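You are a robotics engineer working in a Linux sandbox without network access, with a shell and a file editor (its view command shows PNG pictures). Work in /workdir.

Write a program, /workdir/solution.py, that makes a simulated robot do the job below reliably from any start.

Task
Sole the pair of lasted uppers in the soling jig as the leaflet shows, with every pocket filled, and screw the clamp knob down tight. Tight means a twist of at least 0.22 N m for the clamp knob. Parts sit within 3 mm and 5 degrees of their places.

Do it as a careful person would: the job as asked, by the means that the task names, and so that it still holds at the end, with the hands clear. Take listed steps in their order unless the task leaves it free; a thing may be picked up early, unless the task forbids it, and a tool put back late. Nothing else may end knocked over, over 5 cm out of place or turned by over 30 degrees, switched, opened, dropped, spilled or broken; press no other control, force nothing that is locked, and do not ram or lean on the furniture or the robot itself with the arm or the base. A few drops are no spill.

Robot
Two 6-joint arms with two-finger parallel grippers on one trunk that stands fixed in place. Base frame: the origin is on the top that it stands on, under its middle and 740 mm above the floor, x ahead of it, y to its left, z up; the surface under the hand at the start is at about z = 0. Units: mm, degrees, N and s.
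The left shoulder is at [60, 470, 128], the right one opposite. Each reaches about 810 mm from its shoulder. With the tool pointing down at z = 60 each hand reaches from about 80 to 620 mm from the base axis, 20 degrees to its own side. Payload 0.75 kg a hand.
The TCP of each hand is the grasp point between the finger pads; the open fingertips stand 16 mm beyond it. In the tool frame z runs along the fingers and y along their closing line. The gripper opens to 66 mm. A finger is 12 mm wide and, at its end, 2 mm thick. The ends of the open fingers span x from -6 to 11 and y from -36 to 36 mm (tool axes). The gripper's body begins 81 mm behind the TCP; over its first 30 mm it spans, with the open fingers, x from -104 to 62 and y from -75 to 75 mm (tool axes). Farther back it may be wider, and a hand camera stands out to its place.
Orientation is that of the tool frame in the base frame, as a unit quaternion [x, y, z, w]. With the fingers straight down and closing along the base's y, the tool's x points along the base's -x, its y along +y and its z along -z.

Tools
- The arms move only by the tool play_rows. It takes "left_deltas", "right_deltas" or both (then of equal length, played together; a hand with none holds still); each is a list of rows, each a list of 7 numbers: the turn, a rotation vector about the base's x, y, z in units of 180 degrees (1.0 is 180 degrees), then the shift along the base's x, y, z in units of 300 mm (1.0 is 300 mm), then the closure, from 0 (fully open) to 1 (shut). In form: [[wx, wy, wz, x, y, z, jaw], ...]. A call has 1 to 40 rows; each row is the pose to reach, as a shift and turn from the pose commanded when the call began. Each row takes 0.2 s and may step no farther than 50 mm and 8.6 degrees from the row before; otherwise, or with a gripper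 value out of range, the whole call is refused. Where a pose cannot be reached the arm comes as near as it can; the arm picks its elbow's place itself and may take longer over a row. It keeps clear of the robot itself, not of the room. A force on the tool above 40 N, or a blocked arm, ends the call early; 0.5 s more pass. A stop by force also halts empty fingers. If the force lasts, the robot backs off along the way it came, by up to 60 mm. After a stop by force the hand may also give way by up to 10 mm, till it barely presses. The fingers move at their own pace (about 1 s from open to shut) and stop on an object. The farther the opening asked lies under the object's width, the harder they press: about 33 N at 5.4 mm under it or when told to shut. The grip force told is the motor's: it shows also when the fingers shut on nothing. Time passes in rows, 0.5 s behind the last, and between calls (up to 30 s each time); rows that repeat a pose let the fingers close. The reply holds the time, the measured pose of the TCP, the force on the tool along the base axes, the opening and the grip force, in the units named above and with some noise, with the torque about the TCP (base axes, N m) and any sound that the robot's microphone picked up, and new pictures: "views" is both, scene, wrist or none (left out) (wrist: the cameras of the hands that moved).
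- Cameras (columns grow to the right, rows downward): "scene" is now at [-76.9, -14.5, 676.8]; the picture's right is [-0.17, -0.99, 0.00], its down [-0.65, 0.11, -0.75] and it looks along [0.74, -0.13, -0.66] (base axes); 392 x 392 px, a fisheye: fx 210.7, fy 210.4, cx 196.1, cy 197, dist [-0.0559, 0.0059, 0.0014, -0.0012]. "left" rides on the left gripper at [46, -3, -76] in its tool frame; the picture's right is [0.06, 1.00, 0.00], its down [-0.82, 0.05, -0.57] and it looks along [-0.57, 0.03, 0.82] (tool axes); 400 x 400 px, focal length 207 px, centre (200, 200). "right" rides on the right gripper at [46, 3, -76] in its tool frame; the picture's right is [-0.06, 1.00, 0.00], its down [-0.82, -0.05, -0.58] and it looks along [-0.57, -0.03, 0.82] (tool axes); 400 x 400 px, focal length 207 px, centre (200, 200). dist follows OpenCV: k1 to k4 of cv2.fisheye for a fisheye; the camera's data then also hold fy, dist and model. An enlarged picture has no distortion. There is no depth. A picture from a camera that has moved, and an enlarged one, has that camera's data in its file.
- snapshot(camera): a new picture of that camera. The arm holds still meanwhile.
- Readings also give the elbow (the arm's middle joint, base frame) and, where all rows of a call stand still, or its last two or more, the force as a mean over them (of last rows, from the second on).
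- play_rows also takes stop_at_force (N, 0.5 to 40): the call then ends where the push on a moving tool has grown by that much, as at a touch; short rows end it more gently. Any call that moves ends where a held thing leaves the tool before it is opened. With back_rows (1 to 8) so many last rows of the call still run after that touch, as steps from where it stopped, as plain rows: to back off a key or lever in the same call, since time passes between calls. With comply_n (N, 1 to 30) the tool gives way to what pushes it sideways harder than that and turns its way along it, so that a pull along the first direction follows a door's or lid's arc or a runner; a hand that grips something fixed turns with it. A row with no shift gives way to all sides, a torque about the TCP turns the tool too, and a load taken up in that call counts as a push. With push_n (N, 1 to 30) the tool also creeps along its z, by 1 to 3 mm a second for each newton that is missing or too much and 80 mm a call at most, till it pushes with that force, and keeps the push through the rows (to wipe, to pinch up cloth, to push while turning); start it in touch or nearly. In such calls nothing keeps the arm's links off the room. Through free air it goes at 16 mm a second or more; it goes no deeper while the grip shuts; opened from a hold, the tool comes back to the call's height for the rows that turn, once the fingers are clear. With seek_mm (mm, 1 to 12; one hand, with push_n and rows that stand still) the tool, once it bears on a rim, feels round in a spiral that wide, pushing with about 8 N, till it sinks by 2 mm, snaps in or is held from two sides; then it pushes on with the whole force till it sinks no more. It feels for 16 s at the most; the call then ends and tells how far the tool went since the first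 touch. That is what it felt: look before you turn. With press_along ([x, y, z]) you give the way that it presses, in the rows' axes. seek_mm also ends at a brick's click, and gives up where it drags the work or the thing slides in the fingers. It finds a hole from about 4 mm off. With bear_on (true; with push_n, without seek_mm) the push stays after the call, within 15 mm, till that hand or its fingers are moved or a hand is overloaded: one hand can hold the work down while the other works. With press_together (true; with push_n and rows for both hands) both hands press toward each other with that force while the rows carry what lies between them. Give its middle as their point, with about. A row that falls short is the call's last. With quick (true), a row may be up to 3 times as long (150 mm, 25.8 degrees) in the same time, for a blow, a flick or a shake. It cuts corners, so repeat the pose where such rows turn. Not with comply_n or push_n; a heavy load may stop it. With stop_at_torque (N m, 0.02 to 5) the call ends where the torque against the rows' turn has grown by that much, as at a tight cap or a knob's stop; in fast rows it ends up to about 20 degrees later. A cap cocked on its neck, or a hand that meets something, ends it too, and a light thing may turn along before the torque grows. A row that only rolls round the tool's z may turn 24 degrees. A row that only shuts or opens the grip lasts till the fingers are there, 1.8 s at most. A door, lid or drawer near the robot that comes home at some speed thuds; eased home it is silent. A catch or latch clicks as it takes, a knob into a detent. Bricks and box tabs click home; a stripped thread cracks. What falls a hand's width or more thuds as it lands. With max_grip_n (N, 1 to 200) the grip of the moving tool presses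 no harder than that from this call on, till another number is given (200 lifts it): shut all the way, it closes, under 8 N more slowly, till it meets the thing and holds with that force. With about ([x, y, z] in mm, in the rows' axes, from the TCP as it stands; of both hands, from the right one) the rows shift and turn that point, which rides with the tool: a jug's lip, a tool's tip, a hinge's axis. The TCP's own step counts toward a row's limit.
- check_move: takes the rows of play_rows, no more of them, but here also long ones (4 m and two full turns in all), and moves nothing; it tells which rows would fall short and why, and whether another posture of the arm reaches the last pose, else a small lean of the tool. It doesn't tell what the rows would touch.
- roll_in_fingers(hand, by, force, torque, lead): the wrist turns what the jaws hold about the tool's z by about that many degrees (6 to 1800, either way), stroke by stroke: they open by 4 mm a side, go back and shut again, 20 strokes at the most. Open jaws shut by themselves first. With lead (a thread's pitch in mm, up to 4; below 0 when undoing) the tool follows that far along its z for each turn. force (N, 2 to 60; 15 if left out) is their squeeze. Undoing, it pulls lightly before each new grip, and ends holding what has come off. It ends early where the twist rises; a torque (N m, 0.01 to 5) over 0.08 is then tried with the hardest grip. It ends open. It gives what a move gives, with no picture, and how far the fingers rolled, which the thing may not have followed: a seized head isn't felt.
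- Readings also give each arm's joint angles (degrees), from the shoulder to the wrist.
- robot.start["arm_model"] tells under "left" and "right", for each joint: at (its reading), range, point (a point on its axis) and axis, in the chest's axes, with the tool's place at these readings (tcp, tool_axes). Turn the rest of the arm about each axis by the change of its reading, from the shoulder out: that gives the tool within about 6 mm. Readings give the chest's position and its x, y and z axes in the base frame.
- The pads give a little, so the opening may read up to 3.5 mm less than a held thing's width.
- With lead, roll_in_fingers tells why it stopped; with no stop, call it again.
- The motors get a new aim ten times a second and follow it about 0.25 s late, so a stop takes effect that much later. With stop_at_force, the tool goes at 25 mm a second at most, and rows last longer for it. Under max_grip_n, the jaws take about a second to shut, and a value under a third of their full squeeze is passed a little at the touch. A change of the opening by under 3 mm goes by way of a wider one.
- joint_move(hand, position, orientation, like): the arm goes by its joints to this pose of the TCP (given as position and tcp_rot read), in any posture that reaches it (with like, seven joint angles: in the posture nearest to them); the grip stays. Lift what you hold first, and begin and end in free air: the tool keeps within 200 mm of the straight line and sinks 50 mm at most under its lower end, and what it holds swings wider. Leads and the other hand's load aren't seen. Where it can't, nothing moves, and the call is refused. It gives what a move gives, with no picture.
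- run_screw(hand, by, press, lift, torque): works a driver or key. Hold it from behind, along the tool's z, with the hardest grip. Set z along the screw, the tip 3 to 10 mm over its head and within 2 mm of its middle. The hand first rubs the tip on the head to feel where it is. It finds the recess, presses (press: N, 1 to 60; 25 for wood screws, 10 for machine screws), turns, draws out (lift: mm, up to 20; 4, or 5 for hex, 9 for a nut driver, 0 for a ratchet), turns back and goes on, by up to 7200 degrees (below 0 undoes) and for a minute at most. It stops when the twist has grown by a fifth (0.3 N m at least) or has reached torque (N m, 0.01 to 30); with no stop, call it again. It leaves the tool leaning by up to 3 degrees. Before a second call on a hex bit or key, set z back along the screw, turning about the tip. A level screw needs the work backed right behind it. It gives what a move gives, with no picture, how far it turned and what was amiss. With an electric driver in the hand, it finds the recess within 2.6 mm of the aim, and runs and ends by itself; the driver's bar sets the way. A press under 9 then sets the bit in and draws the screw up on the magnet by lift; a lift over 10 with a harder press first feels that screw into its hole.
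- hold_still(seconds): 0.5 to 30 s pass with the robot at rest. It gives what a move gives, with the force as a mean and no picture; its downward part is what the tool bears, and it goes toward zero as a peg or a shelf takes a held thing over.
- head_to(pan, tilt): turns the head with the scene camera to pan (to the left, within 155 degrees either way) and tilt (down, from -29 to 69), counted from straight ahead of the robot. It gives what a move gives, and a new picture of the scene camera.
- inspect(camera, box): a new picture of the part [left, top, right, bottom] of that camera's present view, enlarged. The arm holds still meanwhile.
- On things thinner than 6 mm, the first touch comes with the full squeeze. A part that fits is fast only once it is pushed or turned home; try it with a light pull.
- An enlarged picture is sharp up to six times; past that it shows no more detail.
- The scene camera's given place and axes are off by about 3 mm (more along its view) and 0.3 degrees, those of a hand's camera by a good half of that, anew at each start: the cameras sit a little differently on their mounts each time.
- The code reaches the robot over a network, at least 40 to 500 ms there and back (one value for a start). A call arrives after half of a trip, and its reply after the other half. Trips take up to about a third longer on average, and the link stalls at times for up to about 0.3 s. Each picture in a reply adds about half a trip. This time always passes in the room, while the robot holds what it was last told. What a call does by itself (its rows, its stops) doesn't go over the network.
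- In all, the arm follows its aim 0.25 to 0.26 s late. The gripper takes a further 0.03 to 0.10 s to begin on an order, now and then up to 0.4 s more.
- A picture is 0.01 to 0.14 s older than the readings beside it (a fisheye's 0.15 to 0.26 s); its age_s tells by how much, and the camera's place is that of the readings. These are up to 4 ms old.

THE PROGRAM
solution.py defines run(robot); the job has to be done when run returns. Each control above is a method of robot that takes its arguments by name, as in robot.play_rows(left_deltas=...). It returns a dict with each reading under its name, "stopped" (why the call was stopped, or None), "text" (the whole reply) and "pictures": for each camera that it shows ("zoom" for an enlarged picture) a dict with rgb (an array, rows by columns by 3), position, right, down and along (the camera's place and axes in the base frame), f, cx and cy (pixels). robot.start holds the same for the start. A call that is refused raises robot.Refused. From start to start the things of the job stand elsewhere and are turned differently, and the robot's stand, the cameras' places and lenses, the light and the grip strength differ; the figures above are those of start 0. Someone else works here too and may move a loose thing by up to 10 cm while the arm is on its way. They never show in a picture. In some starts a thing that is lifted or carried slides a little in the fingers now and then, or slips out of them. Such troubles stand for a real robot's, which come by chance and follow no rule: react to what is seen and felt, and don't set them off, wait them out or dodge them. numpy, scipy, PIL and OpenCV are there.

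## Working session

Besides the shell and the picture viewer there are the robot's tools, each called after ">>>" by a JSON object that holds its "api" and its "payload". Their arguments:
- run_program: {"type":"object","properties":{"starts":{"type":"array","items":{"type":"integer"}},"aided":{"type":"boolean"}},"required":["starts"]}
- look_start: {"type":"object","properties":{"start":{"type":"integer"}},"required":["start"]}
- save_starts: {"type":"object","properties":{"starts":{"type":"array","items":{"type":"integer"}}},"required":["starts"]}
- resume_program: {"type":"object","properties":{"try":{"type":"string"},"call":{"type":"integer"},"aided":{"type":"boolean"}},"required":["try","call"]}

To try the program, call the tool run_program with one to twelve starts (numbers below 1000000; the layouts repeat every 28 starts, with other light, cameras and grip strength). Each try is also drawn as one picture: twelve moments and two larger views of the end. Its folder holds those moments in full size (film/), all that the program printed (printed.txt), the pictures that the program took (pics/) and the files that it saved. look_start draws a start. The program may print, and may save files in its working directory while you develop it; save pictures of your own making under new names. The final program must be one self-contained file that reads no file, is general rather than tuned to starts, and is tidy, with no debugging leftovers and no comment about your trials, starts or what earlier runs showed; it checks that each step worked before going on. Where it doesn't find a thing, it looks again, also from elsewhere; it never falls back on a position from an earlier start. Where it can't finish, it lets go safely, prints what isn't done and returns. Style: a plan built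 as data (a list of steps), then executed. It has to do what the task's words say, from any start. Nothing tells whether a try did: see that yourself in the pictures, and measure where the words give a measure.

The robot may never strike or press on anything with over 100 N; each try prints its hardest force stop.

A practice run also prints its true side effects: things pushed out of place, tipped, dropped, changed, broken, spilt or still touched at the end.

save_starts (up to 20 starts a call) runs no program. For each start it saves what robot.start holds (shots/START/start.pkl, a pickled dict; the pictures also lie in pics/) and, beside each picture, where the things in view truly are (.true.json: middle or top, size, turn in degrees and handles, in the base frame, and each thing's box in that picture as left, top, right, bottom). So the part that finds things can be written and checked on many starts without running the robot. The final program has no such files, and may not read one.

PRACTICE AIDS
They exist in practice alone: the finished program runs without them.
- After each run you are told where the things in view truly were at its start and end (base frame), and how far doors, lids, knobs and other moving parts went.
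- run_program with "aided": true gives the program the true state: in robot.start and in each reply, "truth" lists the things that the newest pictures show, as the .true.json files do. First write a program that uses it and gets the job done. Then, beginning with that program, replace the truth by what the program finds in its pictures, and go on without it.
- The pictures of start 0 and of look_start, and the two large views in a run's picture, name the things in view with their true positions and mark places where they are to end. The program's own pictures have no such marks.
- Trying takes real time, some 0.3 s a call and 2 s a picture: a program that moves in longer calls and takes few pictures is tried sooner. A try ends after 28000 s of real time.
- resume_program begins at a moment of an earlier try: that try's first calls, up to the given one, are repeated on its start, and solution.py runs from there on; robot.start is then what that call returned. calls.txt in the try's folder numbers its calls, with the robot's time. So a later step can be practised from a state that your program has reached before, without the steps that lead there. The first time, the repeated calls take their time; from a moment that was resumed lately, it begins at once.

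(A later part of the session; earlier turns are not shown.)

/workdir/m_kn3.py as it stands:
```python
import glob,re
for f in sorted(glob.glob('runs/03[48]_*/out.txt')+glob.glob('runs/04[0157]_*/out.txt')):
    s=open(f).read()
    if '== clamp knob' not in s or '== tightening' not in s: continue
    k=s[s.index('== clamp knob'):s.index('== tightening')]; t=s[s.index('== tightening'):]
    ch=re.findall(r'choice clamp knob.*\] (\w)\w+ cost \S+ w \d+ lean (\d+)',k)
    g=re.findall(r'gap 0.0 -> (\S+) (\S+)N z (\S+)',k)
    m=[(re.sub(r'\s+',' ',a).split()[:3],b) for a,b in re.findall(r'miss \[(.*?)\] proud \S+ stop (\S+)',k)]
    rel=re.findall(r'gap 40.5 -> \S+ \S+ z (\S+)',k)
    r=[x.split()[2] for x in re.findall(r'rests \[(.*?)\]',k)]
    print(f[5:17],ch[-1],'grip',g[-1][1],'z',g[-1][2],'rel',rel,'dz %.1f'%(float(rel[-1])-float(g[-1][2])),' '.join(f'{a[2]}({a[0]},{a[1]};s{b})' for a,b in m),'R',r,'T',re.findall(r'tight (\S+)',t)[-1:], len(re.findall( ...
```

```bash
cd /workdir && python m_kn3.py | cut -c1-260; ls runs | tail -30; cat runs/046_start22/printed.txt; sed -n 680,760p runs/046_start22/calls.txt | cut -c1-200
```

```text
034_start1/o ('r', '6') grip 30.2 z 23.9 rel ['173.1'] dz 149.2 0.3(1.3,-0.;s0.0) R ['0.3'] T ['140.1'] 9
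034_start10/ ('l', '6') grip 20.1 z 20.7 rel ['171.5'] dz 150.8 1.6(-0.3,-0.4;s0.3) R ['-0.4'] T ['139.3'] 8
034_start11/ ('r', '6') grip 33.0 z 23.0 rel ['170.8'] dz 147.8 0.3(0.3,-0.1;s0.1) R ['-0.5'] T ['137.3'] 8
034_start13/ ('r', '6') grip 32.8 z 21.8 rel ['175.0'] dz 153.2 3.1(0.1,0.6;s-0.6) R ['0.8'] T ['138.1'] 8
034_start14/ ('r', '6') grip 30.6 z 23.6 rel ['172.8'] dz 149.2 1.3(0.8,0.1;s0.5) R ['0.6'] T ['139.6'] 8
034_start16/ ('l', '6') grip 32.4 z 23.5 rel ['171.5'] dz 148.0 0.7(0.5,-0.2;s1.6) R ['0.6'] T ['137.2'] 8
034_start19/ ('l', '12') grip 23.3 z 21.5 rel ['168.9'] dz 147.4 1.7(0.2,-0.1;s3.0) R ['2.2'] T ['141.0'] 8
034_start2/o ('r', '6') grip 29.0 z 24.6 rel ['175.5'] dz 150.9 1.2(0.8,0.2;s-0.8) R ['0.2'] T ['139.2'] 8
034_start3/o ('l', '12') grip 33.8 z 21.6 rel ['166.8'] dz 145.2 4.2(0.1,0.;s3.7) 2.(-0.3,0.2;s3.9) R ['2.8'] T ['139.4'] 8
034_start4/o ('l', '6') grip 33.0 z 20.5 rel ['168.6'] dz 148.1 0.6(-0.3,0.1;s2.8) R ['-0.4'] T ['137.5'] 8
034_start6/o ('l', '12') grip 29.7 z 20.7 rel ['172.7'] dz 152.0 6.7(0.3,0.;s-0.6) 10.3(3.7,-1.3;s-0.4) 6.9(-0.1,-0.1;s-0.4) 6.7(0.1,-0.3;s-0.7) 3.8(-0.,-0.4;s-0.6) R ['2.8'] T ['140.1'] 8
034_start8/o ('r', '6') grip 32.9 z 19.9 rel ['169.5'] dz 149.6 3.8(-0.,-0.3;s3.8) 3.3(-0.5,-0.3;s4.2) R ['2.2'] T ['140.1'] 8
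038_start28/ ('r', '12') grip 32.8 z 23.5 rel ['172.1'] dz 148.6 2.4(-1.3,-0.3;s3.4) R ['0.'] T ['137.0'] 8
038_start33/ ('r', '6') grip 21.9 z 21.2 rel ['170.3'] dz 149.1 3.4(0.5,-0.;s2.3) 1.9(0.2,-0.3;s2.1) R ['1.8'] T ['138.6'] 8
038_start35/ ('l', '6') grip 23.0 z 24.1 rel ['166.1'] dz 142.0 -1.5(1.2,-0.2;s0.2) R ['-0.3'] T ['136.6'] 8
038_start37/ ('r', '6') grip 33.4 z 23.4 rel ['181.2'] dz 157.8 5.1(1.9,-0.2;s-2.9) 6.3(-1.1,0.7;s-3.8) 11.1(-2.7,-0.8;s-4.1) 1.6(1.6,0.1;s-4.1) R ['-0.1'] T ['140.4'] 8
038_start38/ ('l', '6') grip 28.9 z 20.1 rel ['167.0'] dz 146.9 3.6(-0.5,0.4;s4.6) 3.8(-0.9,0.1;s4.9) 3.(-1.,0.2;s5.1) R ['-1.'] T ['138.7'] 8
038_start42/ ('r', '6') grip 33.1 z 24.0 rel ['173.3'] dz 149.3 2.9(-1.,-0.1;s2.1) R ['0.3'] T ['139.7'] 8
038_start43/ ('r', '6') grip 32.4 z 22.8 rel ['171.5'] dz 148.7 4.8(-0.1,-0.7;s3.2) 4.2(0.1,-0.1;s3.1) 2.7(-0.1,-0.2;s2.8) R ['0.3'] T ['138.0'] 8
038_start45/ ('l', '6') grip 32.8 z 22.9 rel ['165.4'] dz 142.5 -2.1(1.6,-0.2;s1.3) R ['-0.4'] T ['137.0'] 8
038_start46/ ('r', '6') grip 32.6 z 22.7 rel ['174.3'] dz 151.6 3.3(0.2,-0.6;s-0.6) R ['1.2'] T ['139.7'] 8
038_start47/ ('l', '12') grip 23.6 z 24.7 rel ['174.5'] dz 149.8 4.(0.2,-0.;s1.4) 2.4(-0.3,-0.2;s1.2) R ['-0.2'] T ['138.9'] 8
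040_start29/ ('r', '6') grip 28.2 z 22.9 rel ['173.4'] dz 150.5 2.3(0.6,-0.3;s1.6) R ['0.1'] T ['138.6'] 9
040_start30/ ('r', '6') grip 33.1 z 21.8 rel ['171.8'] dz 150.0 3.1(0.2,0.;s2.0) R ['1.5'] T ['139.9'] 8
040_start31/ ('l', '12') grip 22.6 z 21.4 rel ['168.4'] dz 147.0 1.5(0.2,-0.1;s2.8) R ['2.7'] T ['139.4'] 8
040_start32/ ('l', '0') grip 32.9 z 21.7 rel ['171.1'] dz 149.4 2.4(-0.7,-0.1;s3.5) R ['0.4'] T ['137.6'] 9
040_start34/ ('l', '12') grip 32.8 z 24.1 rel ['175.9'] dz 151.8 1.4(-0.7,0.5;s2.5) R ['-0.2'] T ['139.1'] 11
040_start39/ ('r', '6') grip 33.2 z 24.8 rel ['164.6'] dz 139.8 -1.8(1.3,-0.5;s0.1) R ['-0.7'] T ['137.2'] 8
040_start41/ ('r', '6') grip 31.2 z 22.3 rel ['171.1'] dz 148.8 6.3(-1.6,-1.8;s1.8) -1.7(1.4,0.1;s1.3) R ['-0.4'] T ['138.3'] 8
040_start44/ ('l', '6') grip 33.0 z 24.7 rel ['166.6'] dz 141.9 5.7(-0.6,-0.5;s-1.3) -2.3(2.3,0.2;s-1.6) R ['-0.3'] T ['137.5'] 8
040_start56/ ('r', '12') grip 32.9 z 23.7 rel ['174.1'] dz 150.4 2.7(0.4,-0.1;s1.9) R ['0.'] T ['137.2'] 8
040_start58/ ('r', '6') grip 33.3 z 23.7 rel ['174.2'] dz 150.5 5.3(-0.1,0.3;s-0.1) 7.6(-1.8,0.5;s-0.5) 9.9(-3.7,-0.7;s-1.0) 5.4(1.9,-0.4;s-1.2) 0.4(1.4,0.1;s-1.4) R ['-0.6'] T ['139.3'] 8
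040_start59/ ('l', '12') grip 32.2 z 21.3 rel ['170.7'] dz 149.4 4.9(-0.,0.2;s2.9) 1.9(-0.2,0.3;s3.1) R ['2.3'] T ['140.0'] 9
040_start60/ ('l', '6') grip 25.3 z 21.1 rel ['171.9'] dz 150.8 2.8(-0.3,0.8;s1.3) R ['-0.4'] T ['137.2'] 8
041_start61/ ('r', '6') grip 32.8 z 22.8 rel ['172.1'] dz 149.3 -0.9(1.2,-0.4;s1.1) R ['0.2'] T ['139.7'] 8
041_start63/ ('l', '6') grip 33.1 z 24.5 rel ['164.0'] dz 139.5 0.7(-0.3,-0.2;s1.9) R ['0.'] T ['136.9'] 8
041_start64/ ('r', '6') grip 33.2 z 23.6 rel ['172.3'] dz 148.7 4.(0.1,-0.2;s1.9) 2.6(0.4,0.3;s1.5) R ['0.'] T ['139.6'] 8
041_start66/ ('l', '6') grip 32.7 z 20.7 rel ['169.3'] dz 148.6 4.(0.4,0.2;s3.4) 8.3(6.,0.9;s3.5) 0.9(0.6,0.3;s3.2) R ['-0.1'] T ['138.9'] 9
041_start67/ ('r', '6') grip 30.6 z 23.7 rel ['171.0'] dz 147.3 -0.6(0.2,-0.1;s1.9) R ['0.1'] T ['138.8'] 8
041_start68/ ('r', '6') grip 28.2 z 21.5 rel ['167.2'] dz 145.7 3.5(0.1,-0.2;s1.7) 4.4(-0.,0.;s1.9) 0.8(-0.7,0.3;s2.5) R ['1.6'] T ['140.3'] 8
041_start70/ ('r', '6') grip 33.8 z 21.2 rel ['169.3'] dz 148.1 4.1(-0.9,0.2;s2.0) 2.(-0.1,-0.4;s2.3) R ['1.2'] T ['139.1'] 9
041_start71/ ('r', '6') grip 28.5 z 23.0 rel ['172.4'] dz 149.4 1.4(-0.1,-0.1;s1.1) R ['1.8'] T ['138.8'] 8
041_start73/ ('l', '6') grip 25.4 z 21.1 rel ['168.8'] dz 147.7 6.1(0.9,0.4;s3.4) 9.1(1.2,4.1;s3.7) 1.8(0.7,0.4;s4.0) R ['0.5'] T ['136.8'] 9
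041_start74/ ('r', '6') grip 32.0 z 22.5 rel ['175.1'] dz 152.6 0.4(1.4,0.1;s1.8) R ['0.'] T ['140.3'] 8
041_start75/ ('l', '12') grip 33.1 z 23.0 rel ['172.2'] dz 149.2 4.7(0.,0.3;s3.0) 1.2(-0.1,-0.;s3.1) R ['-0.2'] T ['139.0'] 8
045_start65/ ('r', '6') grip 33.1 z 21.1 rel ['172.1'] dz 151.0 1.9(0.2,0.2;s2.2) R ['0.9'] T ['140.3'] 8
045_start69/ ('r', '6') grip 25.4 z 23.9 rel ['175.6'] dz 151.7 2.4(-0.8,-0.;s2.0) R ['0.4'] T ['137.1'] 8
045_start72/ ('l', '6') grip 33.0 z 22.4 rel ['171.3'] dz 148.9 0.7(0.3,0.2;s2.1) R ['0.1'] T ['137.9'] 8
045_start84/ ('r', '12') grip 20.0 z 24.0 rel ['171.8'] dz 147.8 4.7(0.9,0.1;s0.8) -0.6(1.1,-0.1;s0.2) R ['-0.1'] T ['137.1'] 8
045_start85/ ('r', '6') grip 23.5 z 25.0 rel ['174.6'] dz 149.6 4.8(-0.8,0.;s0.9) 2.8(-0.2,0.3;s0.8) R ['0.'] T ['138.6'] 8
045_start86/ ('r', '6') grip 32.6 z 22.0 rel ['171.7'] dz 149.7 4.3(0.3,0.2;s1.1) 4.1(-0.8,-0.3;s1.1) 3.4(-0.8,0.6;s1.0) R ['1.1'] T ['138.8'] 8
045_start87/ ('l', '12') grip 33.0 z 21.8 rel ['176.6'] dz 154.8 11.1(-1.1,2.5;s3.9) 3.8(0.7,0.2;s3.7) 7.(-1.,-0.;s3.4) 2.5(1.2,0.8;s3.0) R ['-0.1'] T ['138.8'] 9
045_start88/ ('l', '6') grip 33.1 z 23.6 rel ['171.7'] dz 148.1 5.3(-0.6,-0.7;s2.3) -0.2(0.8,0.2;s0.7) R ['-0.2'] T ['137.5'] 8
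045_start89/ ('r', '6') grip 32.3 z 21.6 rel ['171.7'] dz 150.1 -0.7(1.3,-0.1;s2.8) R ['-0.1'] T ['138.5'] 8
045_start90/ ('l', '12') grip 33.3 z 24.8 rel ['175.1'] dz 150.3 3.2(-0.7,-0.3;s1.6) R ['0.'] T ['137.7'] 8
045_start91/ ('l', '6') grip 25.9 z 22.4 rel ['170.9'] dz 148.5 0.8(1.,-0.1;s1.9) R ['0.4'] T ['137.9'] 8
045_start92/ ('r', '6') grip 33.3 z 22.9 rel ['170.5'] dz 147.6 1.9(0.,0.2;s1.6) R ['0.2'] T ['139.8'] 8
047_start22/ ('l', '12') grip 19.5 z 22.5 rel ['170.6'] dz 148.1 4.7(-0.,0.5;s1.5) 3.2(-0.2,0.6;s1.3) R ['2.4'] T ['137.2'] 9
047_start26/ ('r', '6') grip 20.6 z 21.3 rel ['171.1'] dz 149.8 1.5(0.9,-0.5;s2.8) R ['-0.'] T ['140.2'] 8
047_start27/ ('r', '6') grip 22.5 z 23.3 rel ['172.2'] dz 148.9 2.3(0.7,-0.6;s2.1) R ['-0.3'] T ['137.3'] 8
042_start65
043_start65
044_start65
045_start65
045_start69
045_start72
045_start84
045_start85
045_start86
045_start87
045_start88
045_start89
045_start90
045_start91
045_start92
046_start20
046_start21
046_start22
046_start23
046_start24
046_start25
046_start26
046_start27
046_start93
046_start94
046_start95
046_start96
047_start22
047_start26
047_start27
right outsole: the move ended early: stopped in row 10 (right hand): the held thing left the tool; the commanded pose is now the measured one
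left inner pad: the cushion pad does not go into its place
left inner pad: the cushion pad does not go into its place
right outer pad: the move ended early: the arm fell short
left upper: the move ended early: the arm fell short
clamp knob: the clamp knob is not where it should be
clamp knob: the clamp knob is not where it should be
clamp knob: no clamp knob is in sight
clamp knob: no clamp knob is in sight
clamp knob: no clamp knob is in sight
clamp knob: no clamp knob is in sight
clamp knob: no clamp knob is in sight
clamp knob: no clamp knob is in sight
Not done: clamp knob, tightening, checking the clamp
680 1837.9 s play_rows
681 1839.5 s play_rows
682 1839.9 s snapshot
683 1852.6 s play_rows
684 1856.4 s play_rows
685 1856.8 s snapshot
686 1858.6 s play_rows
687 1859.0 s snapshot
688 1860.5 s play_rows
689 1862.4 s play_rows
690 1864.0 s play_rows
691 1865.8 s play_rows
692 1872.6 s play_rows
693 1873.0 s snapshot
694 1881.5 s play_rows
695 1882.0 s snapshot
696 1898.3 s play_rows
697 1898.8 s snapshot
698 1907.5 s play_rows
699 1908.0 s snapshot
700 1922.2 s play_rows
701 1922.7 s snapshot
702 1930.6 s play_rows
703 1931.0 s snapshot
704 1945.6 s play_rows
705 1946.2 s snapshot
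706 1955.2 s play_rows
707 1955.6 s snapshot
708 1971.6 s play_rows
709 1972.0 s snapshot
710 1980.6 s play_rows
711 1981.0 s snapshot
712 1996.9 s play_rows
713 1997.3 s snapshot
714 2006.4 s play_rows
715 2006.9 s snapshot
716 2022.5 s play_rows
717 2022.9 s snapshot
718 2031.0 s play_rows
719 2031.5 s snapshot
720 2046.7 s play_rows
721 2047.1 s snapshot
722 2055.8 s play_rows
723 2057.8 s play_rows
724 2059.6 s play_rows
725 2060.0 s snapshot
726 2072.1 s play_rows
727 2073.5 s head_to
728 2074.1 s inspect
729 2074.7 s inspect
730 2075.3 s inspect
731 2075.9 s inspect
732 2076.5 s inspect
733 2077.2 s inspect
734 2083.9 s play_rows
735 2084.3 s snapshot
736 2094.7 s play_rows
737 2095.1 s snapshot
738 2102.1 s snapshot
739 2108.1 s play_rows
740 2109.5 s head_to
741 2110.2 s inspect
742 2110.9 s inspect
743 2111.5 s inspect
744 2112.1 s inspect
745 2112.7 s inspect
746 2113.3 s inspect
747 2118.0 s play_rows
748 2118.4 s snapshot
749 2123.1 s play_rows
750 2127.3 s play_rows
751 2127.8 s snapshot
752 2132.9 s play_rows
753 2137.7 s play_rows
754 2138.1 s snapshot
755 2143.5 s play_rows
756 2148.8 s play_rows
757 2149.3 s snapshot
758 2155.5 s play_rows
759 2157.7 s play_rows
760 2158.1 s snapshot
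```

```bash
cd /workdir && cat src/a_geo.py src/b_fit.py
```

```text
"""Sole a pair of lasted uppers in the soling jig, and screw the clamp knob down.

PLAN lists the steps in the leaflet's order, and Job carries them out. The head's camera finds the parts. Each grip and
each placing is then guided by the hand's camera: outlines of the parts are laid on its pictures, which corrects both
where the things are and where the arm is. Every step is checked; after a mishap the table is surveyed anew.
"""
import re
from collections import namedtuple
from functools import cache
from itertools import cycle, islice, product

import cv2
import numpy as np
from scipy.optimize import linprog
from scipy.spatial import ConvexHull
from scipy.spatial.transform import Rotation


# ---------------------------------------------------------------- geometry (mm; poses are 4 x 4)

def pose(p=(0, 0, 0), R=None):
    T = np.eye(4)
    T[:3, 3] = p
    if R is not None:
        T[:3, :3] = R
    return T


def turn(axis, degrees):
    c, s = np.cos(np.radians(degrees)), np.sin(np.radians(degrees))
    i, j = {'x': (1, 2), 'y': (2, 0), 'z': (0, 1)}[axis]
    T = np.eye(4)
    T[i, i], T[i, j], T[j, i], T[j, j] = c, -s, s, c
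    return T


def shift(x=0.0, y=0.0, z=0.0):
    return pose((x, y, z))


def flat(x, y, z, yaw):
    return shift(x, y, z) @ turn('z', yaw)


def twist(v):
    """The pose of a shift (mm) and a rotation vector (degrees)."""
    return pose(v[:3], cv2.Rodrigues(np.radians(np.asarray(v[3:6], float)))[0])


def untwist(T):
    return np.r_[T[:3, 3], Rotation.from_matrix(T[:3, :3]).as_rotvec(degrees=True)]


def inv(T):
    return np.linalg.inv(T)


def carry(T, points):
    return np.asarray(points, float) @ T[:3, :3].T + T[:3, 3]


def yaw_of(T):
    return np.degrees(np.arctan2(T[1, 0], T[0, 0]))


def levelled(T):
    return flat(*T[:2, 3], 0, yaw_of(T))


def tilt_of(T):
    return np.degrees(np.arccos(np.clip(T[2, 2], -1, 1)))


def wrap(degrees, period=360.0):
    return (degrees + period / 2) % period - period / 2


def norm(v):
    return np.linalg.norm(v, axis=-1)


def unit(v):
    return v / (norm(v)[..., None] + 1e-12)


def circle(radius, count=24, x=0.0, y=0.0):
    a = np.arange(count) * 2 * np.pi / count
    return np.c_[x + radius * np.cos(a), y + radius * np.sin(a)]


def rectangle(length, width, x=0.0, y=0.0):
    return np.array([[1, -1], [1, 1], [-1, 1], [-1, -1]]) * [length / 2, width / 2] + [x, y]


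def at_height(outline, z):
    return np.c_[outline, np.full(len(outline), float(z))]


def prism(outline, low, high):
    return np.vstack([at_height(outline, low), at_height(outline, high)])


def grown(outline, by):
    """A closed anticlockwise outline, moved outward."""
    along = unit(np.roll(outline, -1, 0) - outline)
    out = np.c_[along[:, 1], -along[:, 0]]
    mitre = out + np.roll(out, 1, 0)
    return outline + by * mitre / np.sum(mitre * out, 1)[:, None]


def oval(length, width, squareness, x=0.0, count=24):
    c = circle(1.0, count)
    return np.sign(c) * np.abs(c) ** (2 / squareness) * [length / 2, width / 2] + [x, 0]


def mirrored(points):
    """The same outline or line on the other side of the x axis, running the same way round."""
    points = np.array(points, float)[::-1]
    points[:, 1] *= -1
    return points


def band(outer, inner):
    return np.vstack([outer, outer[:1], inner[:1], inner[::-1]])


def bevelled(outline, height, bevel):
    return np.vstack([prism(outline, bevel, height - bevel), prism(grown(outline, -bevel), 0, height)])


def skin(corners, spacing):
    """Points all over the convex hull of these corners."""
    points = []
    for a, b, c in corners[ConvexHull(corners, qhull_options='QJ').simplices]:
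        n = int(max(norm(b - a), norm(c - a), norm(c - b)) / spacing) + 1
        points += [a + (b - a) * i / n + (c - a) * j / n for i in range(n + 1) for j in range(n + 1 - i)]
    _, first = np.unique(np.round(np.array(points) / spacing), axis=0, return_index=True)
    return np.vstack([corners, np.array(points)[first]])


# ---------------------------------------------------------------- fitting shapes to the edges in pictures

class Shape:
    """Corner points, with the convex pieces, marked lines and solids that are made of them.

    A look is a colour weighting that rises from the inside of an edge to its outside.
    """

    def __init__(self, margin=1.5):
        self.margin = margin
        self.points = np.zeros((0, 3))
        self.pieces, self.lines, self.solids = [], [], []

    def _keep(self, points):
        first = len(self.points)
        self.points = np.vstack([self.points, points])
        return np.arange(first, len(self.points))

    def piece(self, points, look, either=False, group=None, weight=1.0):
        """A convex piece whose silhouette shows; the pieces of a group have one silhouette."""
        self.pieces.append((self._keep(points), look, either, group, weight))
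        return self

    def line(self, points, look, either=False, weight=1.0, closed=True):
        """An edge that runs anticlockwise round its inside; a closed one shows only from above."""
        index = self._keep(points)
        self.lines.append((np.r_[index, index[0]] if closed else index, look, either, weight))
        return self

    def solid(self, points):
        """A convex body that hides what lies behind it."""
        self.solids.append(np.unique(ConvexHull(points).equations.round(4), axis=0))
        return self


class View:
    """A picture without distortion, and its camera's pose as given."""

    def __init__(self, picture):
        self.rgb = picture['rgb'].astype(np.float32)
        self.f = float(picture['f'])
        self.centre = np.array([picture['cx'], picture['cy']], float) - 0.5
        axes = np.array([picture['right'], picture['down'], picture['along']]).T
        self.given = pose(picture['position'], Rotation.from_matrix(axes).as_matrix())
        self.size = np.array(self.rgb.shape[1::-1])

    def pixels(self, points):
        return self.centre + self.f * points[:, :2] / np.maximum(points[:, 2:], 1.0)

    def colours(self, pixels):
        maps = pixels.astype(np.float32).reshape(len(pixels), -1, 2)
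        found = cv2.remap(self.rgb, maps, None, cv2.INTER_LINEAR, borderMode=cv2.BORDER_REPLICATE)
        return found.reshape(*pixels.shape[:-1], 3)

    def tint(self, points, rgb):
        """How strongly most of these points (camera frame) show a colour, as against grey."""
        colours = self.colours(self.pixels(points))
        return np.median(colours @ unit(rgb - np.mean(rgb)) / (colours.mean(1) + 10))


def hidden(points, shape, T, margin):
    """Which points (camera frame) lie behind the solids of a shape at T."""
    back = inv(T)
    eye, ends = back[:3, 3], carry(back, points)
    result = np.zeros(len(points), bool)
    for planes in shape.solids:
        start = planes[:, :3] @ eye + planes[:, 3] - margin
        rate = (ends - eye) @ planes[:, :3].T
        meet = -start / np.where(np.abs(rate) < 1e-9, 1e-9, rate)
        enter = np.where(rate < 0, meet, 0).max(1)
        leave = np.where(rate >= 0, meet, 1).min(1)
        result |= np.maximum(enter, 0) < np.minimum(leave, 1)
    return result


class Edges:
    """Sample points on the edges that a shape at T (camera frame) shows in a view."""

    def __init__(self, view, shape, T, covers, spacing=4.0):
        seen = carry(T, shape.points)
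        flat_points = view.pixels(seen)
        spans, unions = [], {}
        for index, look, either, group, weight in shape.pieces:
            if seen[index, 2].min() < 12:
                continue
            ring = index[cv2.convexHull(flat_points[index].astype(np.float32), returnPoints=False).ravel()]
            if weight:
                spans.append((np.r_[ring, ring[0]], 1.0, look, either, group, weight))
            if group:
                mask = unions.setdefault(group, np.zeros(view.size[::-1], np.uint8))
                cv2.fillConvexPoly(mask, np.round(flat_points[ring] * 16).astype(np.int32), 1, shift=4)
        eye_height = inv(T)[2, 3]
        for index, look, either, weight in shape.lines:
            if index[0] != index[-1] or eye_height > shape.points[index, 2].max():
                spans.append((index, -1.0, look, either, None, weight))
        parts = [self._sample(view, seen, flat_points, span, unions, spacing) for span in spans]
        table = np.vstack(parts) if parts else np.zeros((0, 12))
        first, second, share = table[:, 0].astype(int), table[:, 1].astype(int), table[:, 2:3]
        points = seen[first] * (1 - share) + seen[second] * share
        keep = np.ones(len(table), bool)
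        for other, where, margin in covers:
            keep &= ~hidden(points, other, where, margin)
        table = table[keep]
        self.first, self.second, self.share = first[keep], second[keep], share[keep]
        self.pixels, self.normals, self.looks = table[:, 3:5], table[:, 5:7], table[:, 7:10]
        self.either, self.weights = table[:, 10] > 0, table[:, 11]
        self.view, self.points = view, self.among(shape.points)

    @staticmethod
    def _sample(view, seen, flat_points, span, unions, spacing):
        ring, side, look, either, group, weight = span
        a, b = ring[:-1], ring[1:]
        ahead = (seen[a, 2] > 12) & (seen[b, 2] > 12)
        a, b = a[ahead], b[ahead]
        step = flat_points[b] - flat_points[a]
        lengths = norm(step)
        ends = np.cumsum(lengths)
        if not len(ends) or ends[-1] < 2 * spacing:
            return np.zeros((0, 12))
        marks = np.arange(spacing / 2, ends[-1], spacing)
        k = np.searchsorted(ends, marks)
        t = 1 - (ends[k] - marks) / np.maximum(lengths[k], 1e-9)
        pixels = flat_points[a[k]] + t[:, None] * step[k]
        normals = side * unit(np.c_[step[k, 1], -step[k, 0]])
        share = t * seen[a[k], 2] / (t * seen[a[k], 2] + (1 - t) * seen[b[k], 2])
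        table = np.c_[a[k], b[k], share, pixels, normals, np.tile([*look, either, weight], (len(k), 1))]
        table = table[np.all((pixels > 3) & (pixels < view.size - 4), 1)]
        if group:
            beyond = np.round(table[:, 3:5] + 2.0 * table[:, 5:7]).astype(int)
            table = table[unions[group][beyond[:, 1], beyond[:, 0]] == 0]
        return table

    def __len__(self):
        return len(self.pixels)

    def among(self, points):
        return points[self.first] * (1 - self.share) + points[self.second] * self.share

    def offsets(self, T, points=None):
        """How far the samples have moved outward, in pixels, if the shape is at T."""
        moved = self.view.pixels(carry(T, self.points if points is None else points))
        return np.sum((moved - self.pixels) * self.normals, 1)

    def scan(self, reach):
        """Find the candidate edges along each sample's normal: their offsets and strengths."""
        steps = np.arange(-reach - 2, reach + 3.0)
        across = np.c_[-self.normals[:, 1], self.normals[:, 0]]
        grid = self.pixels[:, None] + steps[:, None] * self.normals[:, None]
        colours = sum(self.view.colours(grid + side * across[:, None]) for side in (-1, 0, 1)) / 3
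        value = np.einsum('nsc,nc->ns', colours, self.looks)
        slope = value[:, 2:] - value[:, :-2]
        slope = np.where(self.either[:, None], np.abs(slope), slope)
        left, mid, right = slope[:, :-2], slope[:, 1:-1], slope[:, 2:]
        peak = (mid > left) & (mid >= right)
        self.found = steps[2:-2] + np.where(peak, (right - left) / np.maximum(4 * mid - 2 * left - 2 * right, 1e-6), 0)
        level = colours.max(2)
        contrast = mid / (np.maximum(level[:, 4:], level[:, :-4]) + 30)
        self.strength = np.where(peak, np.clip((contrast - 0.02) / 0.12, 0, 1) + 0.3 * np.clip(contrast, 0, 1), 0)

    def choose(self, offsets, spread):
        """The likeliest candidate for each sample, and how much it counts."""
        score = self.strength * np.exp(-0.5 * ((self.found - offsets[:, None]) / spread) ** 2)
        best = score.argmax(1)
        rows = np.arange(len(best))
        return self.found[rows, best], np.minimum(score[rows, best], 1.0)

    def vote(self, reach):
        """The shift of the whole pattern within the picture that meets the most edges, and its score."""
        pad = reach + 2
        smooth = cv2.GaussianBlur(self.view.rgb, (0, 0), 1.3)
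        level = cv2.dilate(smooth.max(2), np.ones((5, 5), np.uint8))[..., None] + 30
        slopes = [np.pad(np.gradient(smooth, axis=a) / level, ((pad, pad), (pad, pad), (0, 0))) for a in (1, 0)]
        total = np.zeros((2 * reach + 1,) * 2)
        for (u, v), n, look, either in zip(np.round(self.pixels).astype(int) + pad, self.normals, self.looks, self.either):
            window = np.s_[v - reach:v + reach + 1, u - reach:u + reach + 1]
            slope = (n[0] * slopes[0][window] + n[1] * slopes[1][window]) @ look
            total += np.tanh((np.abs(slope) * 0.6 if either else np.maximum(slope, 0)) / 0.05)
        v, u = np.unravel_index(total.argmax(), total.shape)
        return np.array([u - reach, v - reach], float), total.max() / max(len(self), 1)


def edges_in(layout, spacing=4.0):
    """The edges of every tracked shape. A layout lists (view, shape, pose in the camera frame, tracked)."""
    return [Edges(view, shape, T, [(s, W, s.margin) for v, s, W, _ in layout if v is view and s is not shape], spacing)
            for view, shape, T, tracked in layout if tracked]


def tracked_poses(layout):
    return [T for _, _, T, tracked in layout if tracked]


def linearise(layout_of, x, edges):
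    """The change of each sample's pixel position with the unknowns."""
    def pixels(values):
        return np.vstack([e.view.pixels(carry(T, e.points)) for e, T in zip(edges, tracked_poses(layout_of(values)))])
    base = pixels(x)
    return np.stack([(pixels(x + step) - base) / 0.01 for step in 0.01 * np.eye(len(x))], 2)


def coarse_fit(layout_of, x, information, reach):
    """Move the unknowns so that the first tracked shape lies where its pattern fits best."""
    edges = edges_in(layout_of(x), 6.0)[:1]
    if len(edges[0]) < 6:
        return x, 0.0
    offset, score = edges[0].vote(reach)
    J = linearise(layout_of, x, edges).reshape(-1, len(x))
    weight = 10.0 / len(edges[0])
    wanted = np.tile(offset, len(edges[0]))
    return x + np.linalg.solve(weight * J.T @ J + information, weight * J.T @ wanted), score


class Fit:
    """The unknowns that lay the tracked shapes on their edges, given a prior round zero."""

    NOISE = 1.0

    def __init__(self, layout_of, x, information, reaches=(8, 4, 2)):
        for reach in reaches:
            edges = edges_in(layout_of(x))
            J = np.einsum('nk,nkj->nj', np.vstack([e.normals for e in edges]), linearise(layout_of, x, edges))
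            cuts = np.cumsum([len(e) for e in edges])[:-1]
            trust = np.concatenate([e.weights for e in edges]) / self.NOISE ** 2
            step = np.zeros(len(x))
            for e in edges:
                if len(e):
                    e.scan(reach + 1)
            for spread in np.geomspace(reach * 0.6, max(0.7, reach * 0.2), 6):
                picks = [e.choose(o, spread) if len(e) else (o, o) for e, o in zip(edges, np.split(J @ step, cuts))]
                found, weight = (np.concatenate(column) for column in zip(*picks))
                weighted = J.T * (weight * trust / max(1.0, spread))
                step = np.linalg.solve(weighted @ J + information, weighted @ found - information @ x)
            x = x + step
        self.edges, self.picks = edges, picks  #dev
        self.x, self.covariance = x, np.linalg.inv(weighted @ J + information)
        self.counts = [len(e) for e in edges]
        self.scores = [float(np.average(w, weights=e.weights)) if len(e) else 0.0 for e, (_, w) in zip(edges, picks)]
        self.merit = np.dot(self.scores, self.counts) / max(sum(self.counts), 1)


def prior(*deviations):
    return np.diag(1.0 / np.square(np.concatenate([np.atleast_1d(d) for d in deviations]).astype(float)))


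class Belief:
    """Named groups of unknowns with one joint Gaussian estimate."""

    def __init__(self):
        self.mean, self.covariance, self.index = np.zeros(0), np.zeros((0, 0)), {}

    def __getitem__(self, name):
        return self.mean[self.index[name]]

    def reset(self, name, deviations):
        if name not in self.index:
            self.index[name] = np.arange(len(self.mean), len(self.mean) + len(deviations))
            self.mean = np.pad(self.mean, (0, len(deviations)))
            self.covariance = np.pad(self.covariance, (0, len(deviations)))
        self.fade(name, 0.0, deviations)

    def fade(self, name, kept, deviations):
        """Let a group forget what it knew, down to the kept share."""
        i = self.index[name]
        self.mean[i] *= kept
        self.covariance[i] *= kept
        self.covariance[:, i] *= kept
        self.covariance[i, i] += (1 - kept ** 2) * np.square(deviations)

    def loosen(self, name, deviations):
        i = self.index[name]
        self.covariance[i, i] += np.square(deviations)

    def fit(self, names, layout_from, reaches=(8, 4, 2), search=0, guesses=({},)):
        """Fit these groups to pictures; layout_from takes their values. The belief stays as it is.

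        Each guess maps (group, place) to a first offset; the best of the fits that begin there is given.
        """
        index = np.concatenate([self.index[n] for n in names])
        known = {n: self.mean[i] for n, i in self.index.items()}
        cuts = np.cumsum([len(self.index[n]) for n in names])[:-1]
        information = np.linalg.inv(self.covariance[np.ix_(index, index)])

        def values(x):
            return {**known, **dict(zip(names, np.split(self.mean[index] + x, cuts)))}

        def layout_of(x):
            return layout_from(values(x))

        def fit_from(guess):
            x = np.zeros(len(index))
            for (name, place), offset in guess.items():
                x[index == self.index[name][place]] = offset
            if search:
                x, _ = coarse_fit(layout_of, x, information, search)
            fit = Fit(layout_of, x, information, reaches)
            fit.index, fit.information, fit.values = index, information, values(fit.x)
            fit.surprise = float(np.sqrt(fit.x @ information @ fit.x))
            return fit

        return max(map(fit_from, guesses), key=lambda fit: fit.merit - fit.surprise / 100)

    def accept(self, fit):
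        gain = self.covariance[:, fit.index] @ fit.information
        self.mean = self.mean + gain @ fit.x
        change = self.covariance[np.ix_(fit.index, fit.index)] - fit.covariance
        self.covariance = self.covariance - gain @ change @ gain.T
        self.covariance = (self.covariance + self.covariance.T) / 2
```

```bash
cd /workdir && ls -la runs/*/log.pkl | awk '{print $5,$9}' | tail -70 | tr '\n' ' '; nproc; cat m_knob2.py; cat dev.py | head -60; cat mk.py; df -h /workdir | tail -1
```

```text
6102843 runs/004_start0/log.pkl 17239875 runs/005_start0/log.pkl 5283479 runs/006_start0/log.pkl 32307783 runs/007_start0/log.pkl 32307764 runs/007_start12/log.pkl 32307882 runs/007_start5/log.pkl 26838 runs/008_start0/log.pkl 26838 runs/008_start5/log.pkl 19210 runs/009_start0/log.pkl 19210 runs/009_start5/log.pkl 46458 runs/010_start12/log.pkl 46458 runs/010_start5/log.pkl 25988771 runs/011_start0/log.pkl 25988769 runs/011_start5/log.pkl 3232562 runs/012_start0/log.pkl 3233037 runs/012_start10/log.pkl 3232562 runs/012_start11/log.pkl 3232402 runs/012_start13/log.pkl 3232242 runs/012_start14/log.pkl 3232666 runs/012_start17/log.pkl 3232685 runs/012_start3/log.pkl 3232241 runs/012_start5/log.pkl 27965185 runs/013_start0/log.pkl 12944041 runs/014_start0/log.pkl 12944041 runs/014_start17/log.pkl 12940405 runs/014_start5/log.pkl 23713 runs/015_start0/log.pkl 24572908 runs/016_start0/log.pkl 9067328 runs/016_start17/log.pkl 23596698 runs/016_start5/log.pkl 27266236 runs/017_start11/log.pkl 12106621 runs/019_start0/log.pkl 25534867 runs/020_start0/log.pkl 19238874 runs/020_start5/log.pkl 37920109 runs/021_start1/log.pkl 36819735 runs/021_start10/log.pkl 10521242 runs/022_start2/log.pkl 22422626 runs/023_start10/log.pkl 36406947 runs/023_start12/log.pkl 35093942 runs/023_start15/log.pkl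 38201176 runs/024_start10/log.pkl 29483278 runs/024_start13/log.pkl 5 runs/025_start13/log.pkl 5 runs/026_start10/log.pkl 5 runs/026_start13/log.pkl 5 runs/026_start2/log.pkl 5 runs/027_start10/log.pkl 40324430 runs/028_start1/log.pkl 26430800 runs/030_start1/log.pkl 32251205 runs/030_start10/log.pkl 28515456 runs/030_start15/log.pkl 28515438 runs/030_start9/log.pkl 5 runs/031_start1/log.pkl 7614001 runs/033_start10/log.pkl 5 runs/036_start10/log.pkl 5 runs/036_start18/log.pkl 5 runs/036_start5/log.pkl 5 runs/036_start9/log.pkl 7614001 runs/037_start10/log.pkl 7614001 runs/037_start18/log.pkl 7614001 runs/037_start5/log.pkl 7614001 runs/037_start9/log.pkl 5 runs/042_start65/log.pkl 5 runs/043_start65/log.pkl 5 runs/044_start65/log.pkl 169611698 runs/047_start22/log.pkl 196806788 runs/047_start26/log.pkl 141172644 runs/047_start27/log.pkl 2
exec(open('m_ref.py').read())
cases=pickle.load(open('knob_cases.pkl','rb'))
def shape_of(r,h,bev,hole,hz,wh=1.0,top=0):
    body=bevelled(circle(r),h,bev); s=Shape(0.3).piece(body,DARK).solid(body)
    if hole: s.line(at_height(circle(hole),h-hz),DARK,weight=wh)
    return s
def run(shape,tilt=0.4,depth=3):
    out=[]
    for name,l,l0 in cases:
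        v=mkview(l['view']); K=l['things']['clamp knob 19'][1]; J=l['things']['jig'][1]; K0=flat(*K[:3,3],yaw_of(K)); B=inv(l['cam']); M=B@l['tool']
        lay=lambda x:[(v,shape,B@K0@twist(x),True)]+[(v,FINGERS[s],M@shift(y=s*l['gap']/2),False) for s in(-1,1)]
        f=Fit(lay,np.zeros(6),prior([3,3,depth,tilt,tilt,.1]),(4,2,2)); T=K0@twist(f.x)
        stud=carry(J,[STUD_X,0,0]); d=(inv(K0)[:3,:3]@(T[:3,3]-stud)); tip=carry(inv(T)@l['tool'],FINGERTIP)[:,2].min()
        out.append([d[0],d[1],T[2,3],f.x[4],f.merit,tip,np.degrees(np.arcsin((inv(K0)@l['tool'])[0,2]))])
    return np.array(out)
if __name__=='__main__':
  o=run(shape_of(18,18,1,4.4,.5),2)
  for c,r in zip(cases,o): print(c[0],c[1]['side'][0],r.round(1))
  for args in ((18,18,1,4.4,.5),(17.8,18,1,4.4,.5),(17.6,18,1,4.4,.5),(17.8,18,.3,4.4,.5),(17.8,18,1.8,4.4,.5),(17.8,18,1,4.4,.5,3),(17.8,18,1,4.1,.5,3),(17.8,18,1,0,0)):
    for tilt in (0.1,2):
      o=run(shape_of(*args),tilt); print(args,tilt,o.mean(0).round(2),o.std(0).round(2))
import pickle,glob,json,sys,time
for f in sorted(glob.glob('/workdir/src/*.py')):
    exec(compile(open(f).read(),f,'exec'))
np.set_printoptions(precision=2,suppress=True,linewidth=200)
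def draw(view,items,scale=2):
    im=cv2.resize(np.clip(view.rgb[...,::-1],0,255).astype(np.uint8),None,fx=scale,fy=scale,interpolation=cv2.INTER_CUBIC)
    for px,col in items:
        for u in px: cv2.circle(im,tuple(np.round(((u+.5)*scale-.5)*16).astype(int)),14,col,-1,cv2.LINE_AA,4)
    return im
def sheet(ims,cols,path='/tmp/m.png'):
    S=max(max(i.shape[:2]) for i in ims); o=[]
    for i in ims:
        c=np.zeros((S,S,3),np.uint8); c[:i.shape[0],:i.shape[1]]=i; o.append(c)
    while len(o)%cols: o.append(np.zeros((S,S,3),np.uint8))
    cv2.imwrite(path,np.vstack([np.hstack(o[i:i+cols]) for i in range(0,len(o),cols)]))
def reading(l,h): return pose(l[h+'_position'],Rotation.from_quat(l[h+'_tcp_rot']).as_matrix())
def drawfit(fit,view,scale=2):
    it=[]
    for e,(f,w) in zip(fit.edges,fit.picks):
        if e.view is view and len(e): it+=[(e.pixels[w>0.4],(0,255,0)),(e.pixels[w<=0.4],(0,0,255))]
    return draw(view,it,scale)
def bundle(build,th,th0,ths,obs,reaches=(4,3,2,2),verbose=True,spacing=3.0):
    """build(th)->dict name->Shape. obs: dicts with x, info, layout(x,shapes)."""
    th=np.array(th,float); n=len(th); Pth=np.diag(1/np.square(ths))
    for reach in reaches:
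        S=build(th); names={id(s):k for k,s in S.items()}
        dS=[build(th+0.01*e) for e in np.eye(n)]
        D={k:np.stack([(d[k].points-S[k].points)/0.01 for d in dS],2) for k in S}
        data=[]
        for o in obs:
            lo=lambda x:o['layout'](x,S); lay=lo(o['x']); E=edges_in(lay,spacing); tr=[l for l in lay if l[3]]
            Jx=np.einsum('nk,nkj->nj',np.vstack([e.normals for e in E]),linearise(lo,o['x'],E)); Jt=[]
            for e,(v,s,T,_) in zip(E,tr):
                if not len(e): continue
                e.scan(reach+1)
                G=np.stack([(e.offsets(T,e.points+0.01*a)-e.offsets(T))/0.01 for a in np.eye(3)],1)
                if id(s) in names:
                    d=D[names[id(s)]]; dP=d[e.first]*(1-e.share[...,None])+d[e.second]*e.share[...,None]; Jt.append(np.einsum('nk,nkj->nj',G,dP))
                else: Jt.append(np.zeros((len(e),n)))
            E=[e for e in E if len(e)]
            if not E: continue
            data.append(dict(o=o,E=E,Jx=Jx,Jt=np.vstack(Jt),dx=np.zeros(len(o['x'])),cuts=np.cumsum([len(e) for e in E])[:-1],tw=np.concatenate([e.weights for e in E])))
        dt=np.zeros(n)
        for spread in np.geomspace(reach*0.6,max(0.7,reach*0.2),5):
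            H=Pth.copy(); g=-Pth@(th-th0); 
            for d in data:
                off=d['Jx']@d['dx']+d['Jt']@dt
                pk=[e.choose(a,spread) for e,a in zip(d['E'],np.split(off,d['cuts']))]
                f,w=(np.concatenate(c) for c in zip(*pk)); d['res']=f-off; d['w']=w; w=w*d['tw']; o=d['o']
                o['edges'],o['picks']=d['E'],pk
                A=(d['Jx'].T*w)@d['Jx']+o['info']; B=(d['Jx'].T*w)@d['Jt']; a=(d['Jx'].T*w)@f-o['info']@o['x']
                d['Ai']=np.linalg.inv(A); d['B']=B; d['a']=a
                H+=(d['Jt'].T*w)@d['Jt']-B.T@d['Ai']@B; g+=(d['Jt'].T*w)@f-B.T@d['Ai']@a
            dt=np.linalg.solve(H,g)
            for d in data: d['dx']=d['Ai']@(d['a']-d['B']@dt)
        th=th+dt
        for d in data: d['o']['x']=d['o']['x']+d['dx']; d['o']['score']=d['w'].mean()
        r=np.concatenate([d['res'] for d in data]); w=np.concatenate([d['w'] for d in data])
        if verbose: print('reach',reach,'rms',np.sqrt((w*r*r).sum()/w.sum()).round(3),'score',w.mean().round(3),'step',np.abs(dt).max().round(2),flush=True)
    return th,np.sqrt(np.diag(np.linalg.inv(H)))
import sys,glob,re
# mk.py [extra file | python statement]... -> solution.py from src/*.py ; without t_dev.py the indented debug prints are dropped
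s=''.join(open(f).read() for f in sorted(glob.glob('src/*.py')))
if 't_dev.py' not in sys.argv: s=re.sub(r"(?m)^ +print\(f?'  .*\n|^.*#dev\n",'',s)
import base64
for e in sys.argv[1:]: s+='\nRESUME='+repr(base64.b64encode(open(e,'rb').read()))+'\n' if e.endswith('.pkl') else '\n\n'+(open(e).read() if e.endswith('.py') else e+'\n')
open('solution.py','w').write(s); compile(s,'solution.py','exec'); print(len(s.splitlines()),'lines')
/dev/vda        252G  6.4G   75G   8% /
```

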